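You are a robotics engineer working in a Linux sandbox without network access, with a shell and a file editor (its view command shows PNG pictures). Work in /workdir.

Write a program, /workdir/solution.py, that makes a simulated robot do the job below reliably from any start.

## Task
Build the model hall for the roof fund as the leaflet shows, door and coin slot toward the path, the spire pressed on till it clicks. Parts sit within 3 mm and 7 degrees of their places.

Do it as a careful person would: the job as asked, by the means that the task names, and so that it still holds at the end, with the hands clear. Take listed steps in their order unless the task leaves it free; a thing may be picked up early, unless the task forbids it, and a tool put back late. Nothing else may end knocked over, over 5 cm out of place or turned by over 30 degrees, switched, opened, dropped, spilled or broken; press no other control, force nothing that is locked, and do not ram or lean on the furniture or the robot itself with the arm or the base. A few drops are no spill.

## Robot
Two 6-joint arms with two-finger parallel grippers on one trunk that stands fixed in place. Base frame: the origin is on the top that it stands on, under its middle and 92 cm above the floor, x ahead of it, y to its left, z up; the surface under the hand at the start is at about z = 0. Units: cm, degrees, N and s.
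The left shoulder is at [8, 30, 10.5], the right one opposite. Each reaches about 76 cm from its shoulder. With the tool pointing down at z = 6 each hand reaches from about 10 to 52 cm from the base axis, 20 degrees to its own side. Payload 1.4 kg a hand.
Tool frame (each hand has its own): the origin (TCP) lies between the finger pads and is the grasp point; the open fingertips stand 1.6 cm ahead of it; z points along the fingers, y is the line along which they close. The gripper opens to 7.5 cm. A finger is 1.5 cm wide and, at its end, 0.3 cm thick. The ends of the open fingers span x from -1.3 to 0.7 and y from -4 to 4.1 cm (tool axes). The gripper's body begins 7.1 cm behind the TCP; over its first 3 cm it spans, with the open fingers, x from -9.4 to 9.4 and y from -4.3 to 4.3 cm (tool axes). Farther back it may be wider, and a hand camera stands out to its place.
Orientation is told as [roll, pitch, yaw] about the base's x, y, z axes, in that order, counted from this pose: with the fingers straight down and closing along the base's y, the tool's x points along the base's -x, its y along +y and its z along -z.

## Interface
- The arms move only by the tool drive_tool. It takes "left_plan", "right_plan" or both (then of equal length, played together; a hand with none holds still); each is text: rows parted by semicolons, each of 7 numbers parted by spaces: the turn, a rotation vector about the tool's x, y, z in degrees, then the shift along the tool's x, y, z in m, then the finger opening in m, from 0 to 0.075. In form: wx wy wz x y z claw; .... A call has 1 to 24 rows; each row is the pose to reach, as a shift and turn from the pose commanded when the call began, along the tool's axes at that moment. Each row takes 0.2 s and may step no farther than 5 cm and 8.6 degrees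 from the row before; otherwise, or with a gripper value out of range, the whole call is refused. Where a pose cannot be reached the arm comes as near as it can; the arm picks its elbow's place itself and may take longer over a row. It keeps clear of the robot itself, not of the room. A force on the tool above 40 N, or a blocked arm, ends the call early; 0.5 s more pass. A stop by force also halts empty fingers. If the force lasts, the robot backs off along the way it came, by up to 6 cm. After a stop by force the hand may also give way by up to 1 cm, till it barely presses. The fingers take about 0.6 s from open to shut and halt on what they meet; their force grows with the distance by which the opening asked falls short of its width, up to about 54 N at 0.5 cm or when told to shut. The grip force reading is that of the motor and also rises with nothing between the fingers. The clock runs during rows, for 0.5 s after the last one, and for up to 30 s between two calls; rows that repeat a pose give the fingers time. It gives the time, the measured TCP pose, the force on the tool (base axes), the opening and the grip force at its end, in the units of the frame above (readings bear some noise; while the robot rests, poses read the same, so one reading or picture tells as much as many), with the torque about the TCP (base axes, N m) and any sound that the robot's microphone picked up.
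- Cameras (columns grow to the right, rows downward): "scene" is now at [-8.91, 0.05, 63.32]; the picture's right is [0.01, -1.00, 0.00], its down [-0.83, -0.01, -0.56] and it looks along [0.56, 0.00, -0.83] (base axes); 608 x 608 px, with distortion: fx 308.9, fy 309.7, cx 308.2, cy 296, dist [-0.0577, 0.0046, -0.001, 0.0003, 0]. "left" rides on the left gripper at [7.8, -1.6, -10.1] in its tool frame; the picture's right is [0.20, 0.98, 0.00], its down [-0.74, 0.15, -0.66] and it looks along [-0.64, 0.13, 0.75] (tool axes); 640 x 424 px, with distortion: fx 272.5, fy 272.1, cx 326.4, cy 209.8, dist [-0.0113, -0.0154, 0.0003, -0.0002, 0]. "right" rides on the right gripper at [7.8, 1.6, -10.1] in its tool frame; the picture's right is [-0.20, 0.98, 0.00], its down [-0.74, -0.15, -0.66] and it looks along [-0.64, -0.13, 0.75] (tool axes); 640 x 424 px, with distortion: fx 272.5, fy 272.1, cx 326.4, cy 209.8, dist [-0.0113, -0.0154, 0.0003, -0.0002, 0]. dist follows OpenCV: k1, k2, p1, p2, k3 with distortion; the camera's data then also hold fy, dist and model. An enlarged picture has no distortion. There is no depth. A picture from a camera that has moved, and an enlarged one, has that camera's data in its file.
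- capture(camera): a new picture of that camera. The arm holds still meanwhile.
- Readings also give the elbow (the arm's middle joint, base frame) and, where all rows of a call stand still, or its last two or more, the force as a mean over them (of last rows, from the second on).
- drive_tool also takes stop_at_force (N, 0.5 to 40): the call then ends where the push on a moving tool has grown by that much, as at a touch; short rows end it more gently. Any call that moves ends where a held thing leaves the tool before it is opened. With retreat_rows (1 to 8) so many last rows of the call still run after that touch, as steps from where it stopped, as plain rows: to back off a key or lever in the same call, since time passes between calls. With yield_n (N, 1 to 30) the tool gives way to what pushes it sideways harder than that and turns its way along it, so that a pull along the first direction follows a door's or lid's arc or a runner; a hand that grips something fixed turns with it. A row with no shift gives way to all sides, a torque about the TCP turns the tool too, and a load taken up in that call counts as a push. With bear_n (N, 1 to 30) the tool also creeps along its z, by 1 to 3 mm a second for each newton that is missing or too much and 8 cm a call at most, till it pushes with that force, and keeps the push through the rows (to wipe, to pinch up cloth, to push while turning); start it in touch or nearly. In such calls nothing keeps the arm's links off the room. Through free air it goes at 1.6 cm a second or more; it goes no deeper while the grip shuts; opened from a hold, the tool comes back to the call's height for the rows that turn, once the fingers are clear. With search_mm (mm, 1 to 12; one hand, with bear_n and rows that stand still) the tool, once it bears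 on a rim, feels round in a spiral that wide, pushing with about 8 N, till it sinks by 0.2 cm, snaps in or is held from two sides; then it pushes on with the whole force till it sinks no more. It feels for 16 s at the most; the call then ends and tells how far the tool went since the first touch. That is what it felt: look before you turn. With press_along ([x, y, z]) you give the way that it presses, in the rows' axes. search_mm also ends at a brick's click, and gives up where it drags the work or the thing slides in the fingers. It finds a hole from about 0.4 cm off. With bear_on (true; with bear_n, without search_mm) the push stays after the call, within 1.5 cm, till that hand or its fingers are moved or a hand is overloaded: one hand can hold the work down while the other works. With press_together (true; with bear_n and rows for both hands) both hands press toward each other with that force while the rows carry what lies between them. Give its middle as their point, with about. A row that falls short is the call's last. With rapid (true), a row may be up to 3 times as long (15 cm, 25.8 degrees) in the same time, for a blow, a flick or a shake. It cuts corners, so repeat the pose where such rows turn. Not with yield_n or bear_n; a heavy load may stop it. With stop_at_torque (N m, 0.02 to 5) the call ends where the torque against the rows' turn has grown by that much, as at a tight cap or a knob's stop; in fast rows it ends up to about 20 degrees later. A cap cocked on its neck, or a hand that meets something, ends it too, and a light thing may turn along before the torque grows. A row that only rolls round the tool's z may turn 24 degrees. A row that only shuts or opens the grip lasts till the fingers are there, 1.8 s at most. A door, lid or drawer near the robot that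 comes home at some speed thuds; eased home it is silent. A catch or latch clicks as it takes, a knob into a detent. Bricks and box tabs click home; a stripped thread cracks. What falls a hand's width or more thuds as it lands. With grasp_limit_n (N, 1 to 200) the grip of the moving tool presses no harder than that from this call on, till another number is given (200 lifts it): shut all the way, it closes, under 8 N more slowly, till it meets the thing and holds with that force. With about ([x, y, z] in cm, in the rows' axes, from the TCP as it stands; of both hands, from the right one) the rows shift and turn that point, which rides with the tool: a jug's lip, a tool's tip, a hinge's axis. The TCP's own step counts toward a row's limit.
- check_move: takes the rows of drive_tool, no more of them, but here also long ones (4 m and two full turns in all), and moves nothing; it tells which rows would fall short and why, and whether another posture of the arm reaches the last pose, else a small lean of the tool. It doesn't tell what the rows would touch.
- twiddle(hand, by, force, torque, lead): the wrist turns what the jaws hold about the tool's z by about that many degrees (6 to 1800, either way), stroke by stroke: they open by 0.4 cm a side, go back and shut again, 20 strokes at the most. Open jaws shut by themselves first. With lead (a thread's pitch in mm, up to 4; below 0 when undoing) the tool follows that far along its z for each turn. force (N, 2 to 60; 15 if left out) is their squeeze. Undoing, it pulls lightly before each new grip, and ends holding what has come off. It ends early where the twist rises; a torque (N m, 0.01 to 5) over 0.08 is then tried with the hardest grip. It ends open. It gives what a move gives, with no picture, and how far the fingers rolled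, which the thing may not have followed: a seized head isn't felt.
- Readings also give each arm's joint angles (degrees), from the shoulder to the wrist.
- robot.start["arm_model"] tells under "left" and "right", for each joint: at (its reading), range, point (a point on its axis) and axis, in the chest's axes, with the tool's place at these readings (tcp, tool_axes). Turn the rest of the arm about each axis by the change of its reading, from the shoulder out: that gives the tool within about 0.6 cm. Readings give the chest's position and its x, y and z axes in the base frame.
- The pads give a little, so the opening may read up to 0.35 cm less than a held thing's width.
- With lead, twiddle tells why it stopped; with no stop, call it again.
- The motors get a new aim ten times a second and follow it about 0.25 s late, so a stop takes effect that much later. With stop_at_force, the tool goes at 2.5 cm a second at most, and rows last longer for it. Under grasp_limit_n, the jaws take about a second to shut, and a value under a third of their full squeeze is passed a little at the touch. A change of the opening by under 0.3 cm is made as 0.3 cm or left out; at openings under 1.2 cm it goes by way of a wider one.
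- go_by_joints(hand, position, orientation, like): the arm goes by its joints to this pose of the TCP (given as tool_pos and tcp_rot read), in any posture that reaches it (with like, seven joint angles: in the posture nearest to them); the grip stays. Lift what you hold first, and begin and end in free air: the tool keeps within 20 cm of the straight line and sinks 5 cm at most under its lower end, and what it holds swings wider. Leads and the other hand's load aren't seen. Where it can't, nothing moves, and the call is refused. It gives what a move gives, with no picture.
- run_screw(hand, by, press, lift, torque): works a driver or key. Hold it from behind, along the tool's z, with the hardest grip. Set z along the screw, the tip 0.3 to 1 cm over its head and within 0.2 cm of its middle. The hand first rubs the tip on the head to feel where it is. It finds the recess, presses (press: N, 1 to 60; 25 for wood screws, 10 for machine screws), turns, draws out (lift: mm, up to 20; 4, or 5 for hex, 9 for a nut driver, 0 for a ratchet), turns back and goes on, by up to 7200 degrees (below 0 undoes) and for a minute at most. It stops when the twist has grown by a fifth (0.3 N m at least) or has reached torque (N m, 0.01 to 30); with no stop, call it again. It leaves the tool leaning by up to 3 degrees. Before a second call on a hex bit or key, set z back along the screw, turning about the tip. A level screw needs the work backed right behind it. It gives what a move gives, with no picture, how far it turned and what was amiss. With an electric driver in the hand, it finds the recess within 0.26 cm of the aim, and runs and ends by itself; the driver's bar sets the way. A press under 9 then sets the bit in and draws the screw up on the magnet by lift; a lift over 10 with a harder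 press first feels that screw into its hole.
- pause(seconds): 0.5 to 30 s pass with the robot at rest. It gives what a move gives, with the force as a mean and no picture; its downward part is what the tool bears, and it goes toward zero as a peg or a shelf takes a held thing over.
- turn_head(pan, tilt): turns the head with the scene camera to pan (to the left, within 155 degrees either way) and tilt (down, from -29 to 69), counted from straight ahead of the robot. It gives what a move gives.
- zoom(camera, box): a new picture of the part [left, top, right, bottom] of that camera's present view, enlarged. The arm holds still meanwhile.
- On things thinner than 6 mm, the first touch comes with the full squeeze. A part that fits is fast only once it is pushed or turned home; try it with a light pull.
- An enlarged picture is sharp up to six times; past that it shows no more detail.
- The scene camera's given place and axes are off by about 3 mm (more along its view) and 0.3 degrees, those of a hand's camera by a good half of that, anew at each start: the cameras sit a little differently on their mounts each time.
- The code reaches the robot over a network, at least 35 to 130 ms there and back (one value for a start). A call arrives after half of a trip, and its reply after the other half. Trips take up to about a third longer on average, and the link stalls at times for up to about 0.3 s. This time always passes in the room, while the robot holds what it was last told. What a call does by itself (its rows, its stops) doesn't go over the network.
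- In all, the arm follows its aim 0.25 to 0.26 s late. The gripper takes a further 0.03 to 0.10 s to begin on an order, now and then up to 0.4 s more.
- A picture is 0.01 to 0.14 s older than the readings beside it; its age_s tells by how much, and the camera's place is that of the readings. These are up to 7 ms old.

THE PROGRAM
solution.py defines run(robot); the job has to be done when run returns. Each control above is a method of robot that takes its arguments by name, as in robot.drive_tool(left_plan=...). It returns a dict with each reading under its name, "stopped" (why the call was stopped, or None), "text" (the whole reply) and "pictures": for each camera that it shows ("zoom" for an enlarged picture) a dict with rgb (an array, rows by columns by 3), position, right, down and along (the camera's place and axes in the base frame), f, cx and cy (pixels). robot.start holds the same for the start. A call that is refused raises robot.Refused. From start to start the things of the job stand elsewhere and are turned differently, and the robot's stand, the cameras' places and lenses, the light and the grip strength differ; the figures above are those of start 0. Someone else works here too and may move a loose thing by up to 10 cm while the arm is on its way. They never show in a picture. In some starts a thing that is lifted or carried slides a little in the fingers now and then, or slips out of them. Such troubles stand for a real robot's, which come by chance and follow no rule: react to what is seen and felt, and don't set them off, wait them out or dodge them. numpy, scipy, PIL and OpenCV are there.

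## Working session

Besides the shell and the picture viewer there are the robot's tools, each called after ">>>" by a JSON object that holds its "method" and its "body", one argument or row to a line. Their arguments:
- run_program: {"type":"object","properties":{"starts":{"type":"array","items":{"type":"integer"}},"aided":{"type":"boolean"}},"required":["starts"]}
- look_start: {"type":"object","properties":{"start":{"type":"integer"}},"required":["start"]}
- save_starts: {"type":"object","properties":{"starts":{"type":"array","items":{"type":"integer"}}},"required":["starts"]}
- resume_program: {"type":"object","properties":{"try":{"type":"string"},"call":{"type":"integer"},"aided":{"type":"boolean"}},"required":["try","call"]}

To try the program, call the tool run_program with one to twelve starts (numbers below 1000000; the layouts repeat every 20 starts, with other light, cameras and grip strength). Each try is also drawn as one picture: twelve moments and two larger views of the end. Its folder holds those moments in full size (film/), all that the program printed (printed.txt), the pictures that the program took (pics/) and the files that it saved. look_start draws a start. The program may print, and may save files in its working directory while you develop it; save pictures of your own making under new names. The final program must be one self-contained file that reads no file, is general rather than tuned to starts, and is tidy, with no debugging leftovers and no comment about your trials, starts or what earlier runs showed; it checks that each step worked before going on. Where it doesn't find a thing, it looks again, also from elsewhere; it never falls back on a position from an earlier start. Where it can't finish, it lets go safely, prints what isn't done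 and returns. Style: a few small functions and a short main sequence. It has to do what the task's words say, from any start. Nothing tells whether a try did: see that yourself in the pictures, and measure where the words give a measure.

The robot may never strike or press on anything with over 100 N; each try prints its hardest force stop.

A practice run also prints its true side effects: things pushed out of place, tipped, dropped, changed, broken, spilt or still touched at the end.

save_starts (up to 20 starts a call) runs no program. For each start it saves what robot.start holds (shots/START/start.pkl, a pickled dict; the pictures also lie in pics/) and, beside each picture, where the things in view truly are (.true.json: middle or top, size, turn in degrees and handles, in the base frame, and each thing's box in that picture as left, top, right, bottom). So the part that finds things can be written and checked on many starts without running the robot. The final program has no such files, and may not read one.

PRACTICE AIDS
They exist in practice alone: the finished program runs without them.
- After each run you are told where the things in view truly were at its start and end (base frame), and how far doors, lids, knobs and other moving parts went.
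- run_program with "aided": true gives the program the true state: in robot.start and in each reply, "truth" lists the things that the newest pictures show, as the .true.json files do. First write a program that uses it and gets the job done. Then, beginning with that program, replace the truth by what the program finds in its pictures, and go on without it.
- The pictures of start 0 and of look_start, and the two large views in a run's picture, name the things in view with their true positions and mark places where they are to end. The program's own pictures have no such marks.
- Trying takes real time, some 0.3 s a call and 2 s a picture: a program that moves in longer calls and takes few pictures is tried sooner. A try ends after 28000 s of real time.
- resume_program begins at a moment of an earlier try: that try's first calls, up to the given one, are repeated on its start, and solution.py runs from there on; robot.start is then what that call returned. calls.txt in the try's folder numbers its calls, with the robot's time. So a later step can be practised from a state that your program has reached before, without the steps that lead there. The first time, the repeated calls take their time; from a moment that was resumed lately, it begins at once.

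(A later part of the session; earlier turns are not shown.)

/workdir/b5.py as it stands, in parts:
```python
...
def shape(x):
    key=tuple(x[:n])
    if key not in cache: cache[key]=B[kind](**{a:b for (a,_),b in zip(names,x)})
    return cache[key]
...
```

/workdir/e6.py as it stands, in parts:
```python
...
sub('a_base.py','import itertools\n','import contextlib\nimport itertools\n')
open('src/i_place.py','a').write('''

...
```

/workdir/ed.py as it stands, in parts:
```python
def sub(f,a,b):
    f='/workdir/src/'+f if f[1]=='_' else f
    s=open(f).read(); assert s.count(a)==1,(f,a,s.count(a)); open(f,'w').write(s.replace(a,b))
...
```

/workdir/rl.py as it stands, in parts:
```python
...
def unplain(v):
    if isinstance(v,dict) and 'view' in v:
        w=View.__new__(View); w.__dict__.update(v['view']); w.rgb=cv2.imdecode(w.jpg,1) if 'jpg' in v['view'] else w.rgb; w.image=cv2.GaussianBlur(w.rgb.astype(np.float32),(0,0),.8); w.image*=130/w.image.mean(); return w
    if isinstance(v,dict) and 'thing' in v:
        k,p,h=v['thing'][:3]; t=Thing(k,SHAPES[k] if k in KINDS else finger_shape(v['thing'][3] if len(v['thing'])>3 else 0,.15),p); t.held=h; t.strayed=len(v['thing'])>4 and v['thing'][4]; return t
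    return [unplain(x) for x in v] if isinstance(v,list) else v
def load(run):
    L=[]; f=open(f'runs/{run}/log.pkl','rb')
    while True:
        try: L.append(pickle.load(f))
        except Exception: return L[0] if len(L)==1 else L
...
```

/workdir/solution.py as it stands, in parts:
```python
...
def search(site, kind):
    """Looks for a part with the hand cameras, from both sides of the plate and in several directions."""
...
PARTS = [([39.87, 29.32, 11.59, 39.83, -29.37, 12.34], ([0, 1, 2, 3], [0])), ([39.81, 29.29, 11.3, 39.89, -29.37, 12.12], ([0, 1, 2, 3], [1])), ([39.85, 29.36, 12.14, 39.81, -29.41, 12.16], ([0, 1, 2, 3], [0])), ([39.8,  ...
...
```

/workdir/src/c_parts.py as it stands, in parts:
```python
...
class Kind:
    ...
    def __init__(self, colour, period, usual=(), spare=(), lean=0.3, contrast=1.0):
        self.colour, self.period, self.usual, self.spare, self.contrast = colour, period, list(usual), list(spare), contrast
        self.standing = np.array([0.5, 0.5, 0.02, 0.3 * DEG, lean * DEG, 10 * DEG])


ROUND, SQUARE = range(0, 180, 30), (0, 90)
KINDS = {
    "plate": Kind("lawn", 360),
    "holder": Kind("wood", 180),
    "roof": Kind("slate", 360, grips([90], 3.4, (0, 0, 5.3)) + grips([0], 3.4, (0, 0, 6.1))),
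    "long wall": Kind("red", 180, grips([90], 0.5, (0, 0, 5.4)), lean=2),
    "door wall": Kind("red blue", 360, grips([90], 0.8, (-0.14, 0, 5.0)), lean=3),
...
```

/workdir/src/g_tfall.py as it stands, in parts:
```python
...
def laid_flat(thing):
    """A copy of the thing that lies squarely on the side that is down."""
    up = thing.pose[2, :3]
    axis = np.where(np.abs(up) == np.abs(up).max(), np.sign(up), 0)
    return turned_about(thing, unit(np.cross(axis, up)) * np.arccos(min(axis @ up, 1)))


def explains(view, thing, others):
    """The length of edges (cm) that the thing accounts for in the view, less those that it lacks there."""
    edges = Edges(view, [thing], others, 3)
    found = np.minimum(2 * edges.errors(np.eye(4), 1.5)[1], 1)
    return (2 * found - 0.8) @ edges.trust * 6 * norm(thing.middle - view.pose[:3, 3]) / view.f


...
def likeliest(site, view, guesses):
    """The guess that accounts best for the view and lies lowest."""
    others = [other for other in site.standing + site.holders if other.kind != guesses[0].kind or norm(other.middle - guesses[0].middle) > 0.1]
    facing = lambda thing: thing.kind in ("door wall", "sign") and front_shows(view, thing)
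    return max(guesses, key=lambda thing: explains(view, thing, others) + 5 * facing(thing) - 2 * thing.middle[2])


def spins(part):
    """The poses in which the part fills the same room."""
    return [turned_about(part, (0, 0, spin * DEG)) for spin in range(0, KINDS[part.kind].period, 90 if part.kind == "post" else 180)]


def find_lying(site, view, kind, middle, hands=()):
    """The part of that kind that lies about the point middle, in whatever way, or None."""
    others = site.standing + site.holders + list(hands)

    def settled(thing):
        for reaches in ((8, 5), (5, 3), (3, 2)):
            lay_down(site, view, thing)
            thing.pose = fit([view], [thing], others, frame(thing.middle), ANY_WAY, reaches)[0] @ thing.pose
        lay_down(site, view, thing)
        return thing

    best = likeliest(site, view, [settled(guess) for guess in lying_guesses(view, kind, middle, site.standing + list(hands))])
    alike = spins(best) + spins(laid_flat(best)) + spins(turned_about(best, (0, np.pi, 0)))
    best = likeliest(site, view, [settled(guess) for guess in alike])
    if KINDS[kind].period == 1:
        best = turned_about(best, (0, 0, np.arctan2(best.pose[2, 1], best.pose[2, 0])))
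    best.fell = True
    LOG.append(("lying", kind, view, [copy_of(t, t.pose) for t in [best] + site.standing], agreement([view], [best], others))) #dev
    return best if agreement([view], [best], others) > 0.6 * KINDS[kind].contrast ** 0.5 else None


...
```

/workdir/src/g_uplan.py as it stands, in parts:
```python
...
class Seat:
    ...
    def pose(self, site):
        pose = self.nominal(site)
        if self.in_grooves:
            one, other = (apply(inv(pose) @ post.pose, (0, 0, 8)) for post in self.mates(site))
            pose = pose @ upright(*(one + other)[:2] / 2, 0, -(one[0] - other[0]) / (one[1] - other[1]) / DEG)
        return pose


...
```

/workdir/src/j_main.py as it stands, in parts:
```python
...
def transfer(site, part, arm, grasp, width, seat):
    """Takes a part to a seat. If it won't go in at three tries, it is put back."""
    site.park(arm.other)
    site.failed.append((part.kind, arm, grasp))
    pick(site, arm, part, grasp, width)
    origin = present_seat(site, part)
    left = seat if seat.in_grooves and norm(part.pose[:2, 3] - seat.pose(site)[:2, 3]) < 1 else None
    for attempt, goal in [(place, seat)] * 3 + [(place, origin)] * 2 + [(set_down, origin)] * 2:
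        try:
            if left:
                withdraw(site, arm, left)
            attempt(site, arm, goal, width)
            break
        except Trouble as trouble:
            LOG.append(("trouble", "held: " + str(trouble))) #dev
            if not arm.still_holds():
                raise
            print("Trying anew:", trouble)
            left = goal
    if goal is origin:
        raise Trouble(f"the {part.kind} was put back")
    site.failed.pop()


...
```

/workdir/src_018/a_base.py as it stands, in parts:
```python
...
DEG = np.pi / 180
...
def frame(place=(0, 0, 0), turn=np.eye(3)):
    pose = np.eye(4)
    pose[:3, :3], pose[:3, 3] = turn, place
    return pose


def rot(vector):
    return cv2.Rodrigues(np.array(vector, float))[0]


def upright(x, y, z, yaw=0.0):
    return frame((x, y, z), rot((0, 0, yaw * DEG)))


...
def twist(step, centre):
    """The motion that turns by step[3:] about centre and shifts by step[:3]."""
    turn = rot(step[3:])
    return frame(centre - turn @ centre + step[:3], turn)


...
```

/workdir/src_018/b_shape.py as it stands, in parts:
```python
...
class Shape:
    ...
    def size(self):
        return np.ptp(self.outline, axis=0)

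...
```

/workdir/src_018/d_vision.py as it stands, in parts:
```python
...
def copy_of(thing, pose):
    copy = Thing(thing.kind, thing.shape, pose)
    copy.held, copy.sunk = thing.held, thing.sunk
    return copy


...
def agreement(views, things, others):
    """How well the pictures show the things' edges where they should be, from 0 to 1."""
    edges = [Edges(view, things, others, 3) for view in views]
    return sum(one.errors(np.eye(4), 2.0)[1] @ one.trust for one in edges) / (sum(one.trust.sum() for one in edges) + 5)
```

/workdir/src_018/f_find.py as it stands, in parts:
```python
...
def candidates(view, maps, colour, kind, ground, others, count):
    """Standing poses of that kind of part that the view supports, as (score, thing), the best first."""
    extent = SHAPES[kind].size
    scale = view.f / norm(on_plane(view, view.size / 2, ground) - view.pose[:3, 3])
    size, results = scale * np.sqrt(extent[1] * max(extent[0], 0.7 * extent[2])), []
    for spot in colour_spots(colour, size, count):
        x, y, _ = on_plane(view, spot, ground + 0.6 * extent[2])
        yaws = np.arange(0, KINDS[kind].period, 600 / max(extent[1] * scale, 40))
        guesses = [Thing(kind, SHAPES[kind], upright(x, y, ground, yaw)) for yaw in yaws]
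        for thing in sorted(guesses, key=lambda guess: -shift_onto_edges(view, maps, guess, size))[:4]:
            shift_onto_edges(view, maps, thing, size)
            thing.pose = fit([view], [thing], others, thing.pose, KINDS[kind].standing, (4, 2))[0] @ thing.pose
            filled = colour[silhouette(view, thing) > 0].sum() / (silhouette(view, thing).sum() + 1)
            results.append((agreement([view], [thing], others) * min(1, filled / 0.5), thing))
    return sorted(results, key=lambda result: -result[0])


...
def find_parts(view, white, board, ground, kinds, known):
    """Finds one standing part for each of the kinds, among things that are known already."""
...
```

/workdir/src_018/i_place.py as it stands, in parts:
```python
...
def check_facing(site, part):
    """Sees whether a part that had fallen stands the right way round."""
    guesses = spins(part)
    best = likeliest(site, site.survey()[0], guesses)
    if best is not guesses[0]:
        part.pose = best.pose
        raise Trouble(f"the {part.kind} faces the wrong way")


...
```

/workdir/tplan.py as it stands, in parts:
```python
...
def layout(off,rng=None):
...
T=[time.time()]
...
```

```bash
cd /workdir; export OMP_NUM_THREADS=1 OPENBLAS_NUM_THREADS=1; cat t16.py | head -30; cat dev.py | head -20; cat tplan.py; python3 - <<'E'
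from ed import *
sub('src/g_tfall.py','''def find_lying(site, view, kind, middle, hands=()):''','''def lookalikes(part):
    """Its spins, and those of the part turned end for end about the middle of its body."""
    middle = np.array([0, 0, (part.shape.sunk + part.shape.size[2]) / 2])
    return spins(part) + spins(copy_of(part, part.pose @ twist(np.array([0, 0, 0, 0, np.pi, 0]), middle)))


def find_lying(site, view, kind, middle, hands=()):''')
sub('src/g_tfall.py','alike = spins(best) + spins(laid_flat(best))','alike = lookalikes(best) + spins(laid_flat(best))')
sub('src/g_tfall.py','''    best.fell = True
''','''    best.fell, best.sunk = best.fallen, best.shape.sunk * (not best.fallen)
''')
sub('src/i_place.py','guesses = spins(part)','guesses = lookalikes(part)')
E
```

```text
from rl import *
from tplan import layout
D=pickle.load(open('drops.pkl','rb')); first=pickle.load(open('first.pkl','rb'))
def state(i):
    s,prev,e=D[i]; e=unplain(e); S=layout(np.array((0,0)))
    S.plate=e[5][0]; S.built=[S.plate]; S.loose=e[5][1:]; S.ground=S.plate.pose[2,3]
    S.board=board_outline(e[2],table_white(e[2]),S.plate)
    S.holders=[Thing('holder',holder_shape(k),upright(*P[:3,3],np.arctan2(P[1,0],P[0,0])/DEG)) for k,P in first[s] if k in SLOTS]
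    return S,str(e[1]),e[3]
if __name__=='__main__':
  ims=[]; idx=eval(sys.argv[1]); R={}
  for i in idx:
    S,kind,v=state(i); t=time.time()
    sc,p=find_lying(S,v,kind,v.size/2); R[i]=p.pose
    print(i,kind,'%.2f'%sc,'%.1f'%explains(v,p,S.standing+S.holders),(p.middle-(0,0,S.ground)).round(1),'up',p.pose[2,:3].round(2),'%.0fs'%(time.time()-t),flush=True)
    ims.append(overlay(v,[p],S.standing+S.holders,1)[104:504,104:504])
  mont(ims,5,380,sys.argv[2],idx); pickle.dump(R,open(sys.argv[2][:-3]+'pkl','wb'))
import glob,pickle,sys,json,time
exec(''.join(open(f).read() for f in sorted(glob.glob('/workdir/src/[a-z]_*.py'))))
from mont import mont
LOG=[]
np.set_printoptions(precision=3,suppress=True,linewidth=200)
def overlay(view,things,others=(),z=1,solids=()):
    im=cv2.resize(view.rgb[...,::-1],None,fx=z,fy=z,interpolation=cv2.INTER_CUBIC)
    P,D=edge_points(view,things,others,spacing=5/z)
    for u in view.project(P): cv2.circle(im,tuple(np.round(((u+.5)*z-.5)*16).astype(int)),12,(255,0,255),-1,cv2.LINE_AA,4)
    for t in solids:
        for c in t.shape.corners:
            u=(view.project(apply(t.pose,c))+.5)*z-.5
            cv2.polylines(im,[cv2.convexHull(np.clip(u,-3000,3000).astype(np.int32))],True,(0,255,255),1,cv2.LINE_AA)
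    return im
def read_pose(r,h): return frame(r[h+'_tool_pos'],Rotation.from_euler('xyz',r[h+'_tcp_rot'],degrees=True).as_matrix()@np.diag([-1.,1,-1]))
def fmt(d): return np.r_[d[:3],d[3:]/DEG].round(2)
from dev import *
import dev
def layout(off,rng=None):
    class R: start=pickle.load(open('shots/0/start.pkl','rb'))
    S=Site(R); S.ground=2; S.board=np.array([[19.9,36.6],[19.9,-26.1],[53.4,-26.1],[53.4,36.6]])+off
    mk=lambda k,x,y:Thing(k,SHAPES[k],upright(x+off[0],y+off[1],2))
    S.plate=mk('plate',29.3,5.2); S.built=[S.plate]
    S.loose=[mk(*a) for a in [('post',23.8,-9.8),('post',23.8,-15.3),('post',29.3,-9.8),('post',29.3,-15.3),('door wall',23.8,25.2),('long wall',29.8,25.2),('short wall',35.8,21.2),('short wall',35.8,30.7),('roof',44.3,-15.3),('tower',45.8,31.2),('chimney',45.8,19.2),('step',45.8,11.2),('sign',23.8,-21.8),('tree',30.3,-21.8),('spire',45.8,25.2)]]
    S.holders=[Holder(p) for p in S.standing if p.kind in SLOTS]
    if rng is not None:
        for a in S.arms:
            a.fault=rng.normal(0,1,18)*FAULTS; a.tool_fault,a.room_fault=(twist(s,np.zeros(3)) for s in a.fault[6:].reshape(2,6))
    return S
def clear(self,above,below):
    CALLS[0]+=1
    for q in list(np.linspace(PARKED,above,6))+[below]:
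        W=apply(self.forward(q)[0],hand_points(self,7.5))
        if norm(W[:,:2],axis=1).min()<5.5 or min(norm(W[W[:,2]<25,:2]-a.pivots[0,:2],axis=1).min(initial=99) for a in (self,self.other))<7.5: return False
    return True
CALLS=[0]; Arm.keeps_clear=clear; Site.park=lambda *a:None
T=[time.time()]
def fake(S,p,a,g,w,seat):
    ang=lambda P:(np.arctan2(-P[0,1],P[1,1])/DEG).round(); lean=lambda P:np.arctan2(-P[2,0],-P[2,2])/DEG; P=seat.pose(S)
    print('   %-10s %.1f %s w%.1f lean %.0f->%.0f yaw %.0f->%.0f to'%(p.kind,LOG[-1][1],a.side[0],w,lean(p.pose@g),lean(P@g),ang(p.pose@g),ang(P@g)),'holder' if seat.in_holder else 'd%.1f'%seat.depth,apply(P,p.shape.middle).round(),'%.0fs'%(time.time()-T[0]),CALLS,flush=True)
    p.pose=P; p.sunk=p.shape.sunk if seat.depth else 0; T[0]=time.time()
dev.transfer=fake; dev.check_facing=lambda *a:None
if __name__=='__main__':
  for off in eval(sys.argv[1]):
    S=layout(np.array(off[:2]),np.random.default_rng(off[2]) if len(off)>2 else None); print(off)
    for seat in LEAFLET[slice(*map(int,sys.argv[2:] or [15]))]:
        try: fit_in(S,seat)
        except Trouble as e: print('   !!!!',e)
```

```bash
cd /workdir; export OMP_NUM_THREADS=1 OPENBLAS_NUM_THREADS=1; cat > t20.py <<'E'
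from rl import *
from tplan import layout
L=load('020_start4')
for i in (805,804):
    e=unplain(L[i]); S=layout(np.array((0,5))); T=e[3][1:]
    S.plate=T[0]; S.built=T[:4]; S.loose=T[4:]; S.ground=S.plate.pose[2,3]
    p=find_lying(S,e[2],e[1],e[3][0].middle); print(p.kind,p.pose.round(2),'was',e[3][0].pose[:3,2].round(2),p.fell,p.sunk)
i=max(i for i,e in enumerate(L) if e[0]=='survey'); e=unplain(L[i]); S.built=e[2][:5]; S.loose=e[2][5:]
for p in S.built[1:]:
    G=lookalikes(p); print(p.kind,[round(explains(e[1],g,[o for o in S.standing if o is not p])-2*g.middle[2],1) for g in G], G.index(likeliest(S,e[1],G)))
E
python3 t20.py 2>&1 | tail -20 & timeout 560 python3 tplan.py "[(0,-10,1),(0,-10,2),(-5,10,3),(-5,5,4)]" 2>&1 | cut -c1-110 > o1.txt; wait; grep -c . o1.txt; grep '!!!!\|^(\|sign\|step' o1.txt
```

```text
post [[-0.01  0.97  0.24 42.2 ]
 [-0.   -0.24  0.97  2.44]
 [ 1.    0.01  0.    2.7 ]
 [ 0.    0.    0.    1.  ]] was [-0.24 -0.97 -0.01] True 0.0
door wall [[ 0.99  0.01 -0.13 23.2 ]
 [-0.01  1.    0.02 29.71]
 [ 0.13 -0.02  0.99  2.89]
 [ 0.    0.    0.    1.  ]] was [-0.12  0.02  0.99] False 1.0
post [np.float64(12.0), np.float64(4.5), np.float64(-5.4), np.float64(1.5), np.float64(-8.1), np.float64(-10.9), np.float64(-5.3), np.float64(-2.5)] 0
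post [np.float64(24.3), np.float64(10.1), np.float64(-1.8), np.float64(12.9), np.float64(-3.0), np.float64(-10.2), np.float64(-1.9), np.float64(6.4)] 0
post [np.float64(7.0), np.float64(0.0), np.float64(-8.8), np.float64(-1.8), np.float64(-8.6), np.float64(-12.5), np.float64(-7.5), np.float64(-4.3)] 0
post [np.float64(16.1), np.float64(5.5), np.float64(-6.0), np.float64(5.2), np.float64(-0.2), np.float64(-8.2), np.float64(-0.8), np.float64(7.8)] 0
69
(0, -10, 1)
   step       16.2 r w2.2 lean 12->12 yaw 90->90 to d0.0 [23. -5.  5.] 3s [0]
   step       5.3 r w4.4 lean 44->44 yaw -0->-0 to d0.5 [26. -5.  4.] 1s [0]
   sign       6.3 r w0.8 lean 20->20 yaw 90->90 to d1.5 [ 24. -11.   5.] 1s [0]
(0, -10, 2)
   step       16.4 r w2.2 lean 16->16 yaw 90->90 to d0.0 [23. -5.  5.] 3s [0]
   step       5.3 r w4.4 lean 44->44 yaw -0->-0 to d0.5 [26. -5.  4.] 1s [0]
   sign       6.2 r w0.8 lean 20->20 yaw 90->90 to d1.5 [ 24. -11.   5.] 1s [0]
(-5, 10, 3)
   step       15.1 l w2.2 lean 8->8 yaw -90->-90 to d0.0 [18. 15.  5.] 3s [0]
   step       4.9 l w4.4 lean 44->44 yaw -0->-0 to d0.5 [21. 15.  4.] 1s [0]
   sign       4.3 r w4.0 lean -8->-8 yaw 180->180 to d1.5 [19.  9.  5.] 1s [0]
(-5, 5, 4)
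   step       15.3 l w2.2 lean 8->8 yaw -90->-90 to d0.0 [18. 10.  5.] 3s [0]
   step       5.0 l w4.4 lean 44->44 yaw -0->-0 to d0.5 [21. 10.  4.] 1s [0]
   sign       4.4 r w4.0 lean -8->-8 yaw 180->180 to d1.5 [19.  4.  5.] 1s [0]
```

```bash
cd /workdir; export OMP_NUM_THREADS=1 OPENBLAS_NUM_THREADS=1; python3 - <<'E'
from ed import *
sub('src/c_parts.py','''        self.standing = np.array([0.5, 0.5, 0.02, 0.3 * DEG, lean * DEG, 10 * DEG])
''','''        self.standing = np.array([0.5, 0.5, 0.02, 0.3 * DEG, lean * DEG, 10 * DEG])
        self.leans = [frame(turn=rot((0, k * lean * DEG, 0))) for k in ((0, -2, 2) if lean > 1 else (0,))]
''')
sub('src/f_find.py','upright(x, y, ground, yaw)) for yaw in yaws]','upright(x, y, ground, yaw) @ lean) for yaw in yaws for lean in KINDS[kind].leans]')
E
cat t11.py; cat > t21.py <<'E'
from rl import *
for run,off in (('020_start4',(0,5)),('020_start9',(-5,5))):
    L=load(run); i=max(i for i,e in enumerate(L) if e[0]=='survey'); e=unplain(L[i]); T=e[2]
    board=np.array([[19.9,36.6],[19.9,-26.1],[53.4,-26.1],[53.4,36.6]])+off
    known=[t for t in T if 'wall' not in t.kind]; t=time.time()
    F=find_parts(e[1],np.array([170.,170,170]),board,T[0].pose[2,3],['long wall','door wall','short wall','short wall'],known)
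    for p in F: print(run,p.kind,p.pose[:3,3].round(2),'yaw %.1f lean %.1f'%(np.arctan2(p.pose[1,0],p.pose[0,0])/DEG,np.arcsin(p.pose[2,0])/DEG),'%.2f'%agreement([e[1]],[p],known+F),'%.0fs'%(time.time()-t))
E
python3 t21.py
```

```text
from rl import *
import dev
S=pickle.load(open('surveys.pkl','rb'))
NOM={'roof':[(15,-20.5)],'long wall':[(.5,20)],'door wall':[(-5.5,20)],'short wall':[(6.5,16),(6.5,25.5)],'post':[(-5.5,-15),(-5.5,-20.5),(0,-15),(0,-20.5)],'tower':[(16.5,26)],'step':[(16.5,6)],'chimney':[(16.5,14)],'spire':[(16.5,20)],'tree':[(1,-27)],'sign':[(-5.5,-27)]}
for run,sv in S[int(sys.argv[1])::2]:
    e=unplain(sv[0]); v,T=e[1],e[2]; P=T[0].pose; t=time.time()
    st=pickle.load(open('shots/%d/start.pkl'%(int(run[9:])%20),'rb'))
    w=table_white(v)
    board=apply(P,[(-10.1,31.4,0),(-10.1,-31.1,0),(23.7,-31.1,0),(23.7,31.4,0)])[:,:2]
    LOG.clear(); F=find_parts(v,w,board,P[2,3],KIT,[T[0]]); out=[]
    for f in F:
        d=min((offset(P@upright(*n,0),f.pose) for n in NOM[f.kind]),key=lambda d:norm(d[:2])); per=KINDS[f.kind].period; yaw=(d[5]/DEG+per/2)%per-per/2
        a=agreement([v],[f],F)
        out.append('%s %.2f'%(f.kind[:4],a)+(' !!%s'%fmt(d) if norm(d[:2])>.3 or abs(yaw)>4 else ''))
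    print(run,len(F),'%.0fs'%(time.time()-t),' '.join(out))
020_start4 long wall [29.75 30.41  1.84] yaw -180.0 lean 0.4 0.90 5s
020_start4 door wall [23.79 30.36  1.85] yaw 0.1 lean 7.3 0.90 5s
020_start4 short wall [35.77 26.42  1.84] yaw 0.0 lean -0.3 0.87 5s
020_start4 short wall [35.76 35.95  1.84] yaw 0.0 lean -0.3 0.85 5s
020_start9 long wall [24.61 30.44  2.57] yaw -0.1 lean -0.5 0.87 5s
020_start9 door wall [18.64 30.41  2.59] yaw -0.1 lean 7.2 0.87 5s
020_start9 short wall [30.63 26.44  2.57] yaw -0.0 lean -0.4 0.90 5s
020_start9 short wall [30.65 35.98  2.57] yaw -0.1 lean -0.3 0.81 5s
```

```bash
cd /workdir; export OMP_NUM_THREADS=1 OPENBLAS_NUM_THREADS=1; cat > final.sh <<'E'
#!/bin/bash
cd /workdir; cat src/[a-z]_*.py | grep -v '#dev$' > solution.py
python3 - <<'P'
import ast,builtins,re,collections
s=open('solution.py').read(); tree=ast.parse(s)
assert not re.search(r'LOG|PARTS|dev_skip|time\.|pickle|open\(',s)
stored={n.id for n in ast.walk(tree) if isinstance(n,ast.Name) and isinstance(n.ctx,ast.Store)}|{n.name for n in ast.walk(tree) if isinstance(n,(ast.FunctionDef,ast.ClassDef,ast.ExceptHandler))}|{n.arg for n in ast.walk(tree) if isinstance(n,ast.arg)}|{a.asname or a.name for n in ast.walk(tree) if isinstance(n,(ast.Import,ast.ImportFrom)) for a in n.names}
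loaded={n.id for n in ast.walk(tree) if isinstance(n,ast.Name) and isinstance(n.ctx,ast.Load)}
attrs={n.attr for n in ast.walk(tree) if isinstance(n,ast.Attribute) and isinstance(n.ctx,ast.Load)}
print('undefined',loaded-stored-set(dir(builtins))); print('unused',stored-loaded-attrs-{None,'_','run','__init__'})
print('unused attrs',{n.attr for n in ast.walk(tree) if isinstance(n,ast.Attribute) and isinstance(n.ctx,ast.Store)}-attrs)
for f in ast.walk(tree):
    if isinstance(f,ast.FunctionDef):
        st={n.id for n in ast.walk(f) if isinstance(n,ast.Name) and isinstance(n.ctx,ast.Store)}|{a.arg for a in f.args.args}; ld={n.id for n in ast.walk(f) if isinstance(n,ast.Name) and isinstance(n.ctx,ast.Load)}
        if st-ld-{'_','self'}: print(f.name,'unused locals',st-ld-{'_','self'})
print(len(s.splitlines()),'lines; longest',max(map(len,s.splitlines())))
P
E
chmod +x final.sh; ./final.sh; (python3 t11.py 0 > o1.txt 2>&1 &  python3 t11.py 1 > o2.txt 2>&1; wait); cut -c1-260 o1.txt o2.txt
```

```text
undefined set()
unused set()
unused attrs set()
1907 lines; longest 143
015_start1 15 11s roof 0.88 long 0.89 door 0.81 shor 0.89 !![ 0.3   0.08 -0.01  0.05 -2.03  0.14] shor 0.84 post 0.88 post 0.87 post 0.82 post 0.76 towe 0.77 step 0.83 chim 0.84 spir 0.80 tree 0.84 sign 0.82
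015_start23 15 11s roof 0.89 long 0.88 door 0.83 shor 0.90 !![ 0.34  0.05 -0.01  0.03 -2.73  0.05] shor 0.85 post 0.86 post 0.82 post 0.79 post 0.78 towe 0.77 step 0.84 chim 0.86 spir 0.79 tree 0.83 sign 0.81
015_start27 15 10s roof 0.85 long 0.88 door 0.82 shor 0.88 shor 0.82 post 0.89 post 0.86 post 0.82 post 0.76 towe 0.80 step 0.89 chim 0.85 spir 0.78 tree 0.79 sign 0.81
015_start29 15 9s roof 0.88 long 0.87 door 0.83 shor 0.88 shor 0.82 post 0.86 post 0.84 post 0.82 post 0.79 towe 0.83 step 0.76 chim 0.85 spir 0.77 tree 0.81 sign 0.84
015_start31 15 10s roof 0.82 long 0.85 door 0.80 shor 0.88 shor 0.81 post 0.87 post 0.87 post 0.81 post 0.77 towe 0.82 step 0.86 chim 0.85 spir 0.79 tree 0.79 sign 0.82
015_start4 15 10s roof 0.88 long 0.89 door 0.80 shor 0.89 shor 0.86 post 0.86 post 0.84 post 0.82 post 0.79 towe 0.82 step 0.79 chim 0.86 spir 0.80 tree 0.81 sign 0.82
015_start26 15 10s roof 0.90 long 0.88 door 0.83 shor 0.88 shor 0.86 post 0.89 post 0.87 post 0.78 post 0.78 towe 0.80 step 0.89 chim 0.85 spir 0.79 tree 0.81 sign 0.82
015_start28 15 11s roof 0.87 long 0.88 door 0.85 shor 0.89 shor 0.87 post 0.88 post 0.88 post 0.78 post 0.76 towe 0.80 step 0.88 chim 0.85 spir 0.77 tree 0.80 sign 0.84
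015_start30 15 10s roof 0.85 long 0.88 door 0.81 shor 0.89 shor 0.86 post 0.88 post 0.86 post 0.85 post 0.79 towe 0.80 step 0.84 chim 0.85 spir 0.79 tree 0.81 sign 0.81
015_start32 15 9s roof 0.88 long 0.89 door 0.83 shor 0.89 shor 0.87 post 0.90 post 0.88 post 0.78 post 0.76 towe 0.80 step 0.81 chim 0.86 spir 0.79 tree 0.82 sign 0.82
```

```bash
cd /workdir; python3 - <<'E'
from ed import *
sub('src/j_main.py','''    except Trouble as trouble:
        missing''','''    except Exception as trouble:  # whatever went wrong, the hands are to let go
        missing''')
E
./final.sh; cp -r src src_021; cp solution.py final_021.py; tail -22 solution.py
```

```text
undefined set()
unused set()
unused attrs set()
1907 lines; longest 143


def inspect(site):
    """A last look at the hall; tells what is not in its place."""
    view = site.survey()[0]
    amiss = [part.kind for part, seat in zip(site.built[1:], LEAFLET)
             if len(edge_points(view, [part], site.built)[0]) > 60 and not shows_seated(site, view, part, seat)]
    print("Not seen in its place: " + ", ".join(amiss) if amiss else "The hall is built.")


def run(robot):
    site = Site(robot)
    try:
        begin(site)
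        for before, seat in zip(LEAFLET[:1] + LEAFLET, LEAFLET):
            build(site, seat, afresh=seat.base != before.base)
        inspect(site)
    except Exception as trouble:  # whatever went wrong, the hands are to let go
        missing = [seat.kind for seat in LEAFLET[len(site.built[1:]):]]
        print(f"Given up: {trouble}. Not built in: {', '.join(missing) or 'nothing'}.")
        with contextlib.suppress(Trouble):
            clear_hands(site)
```

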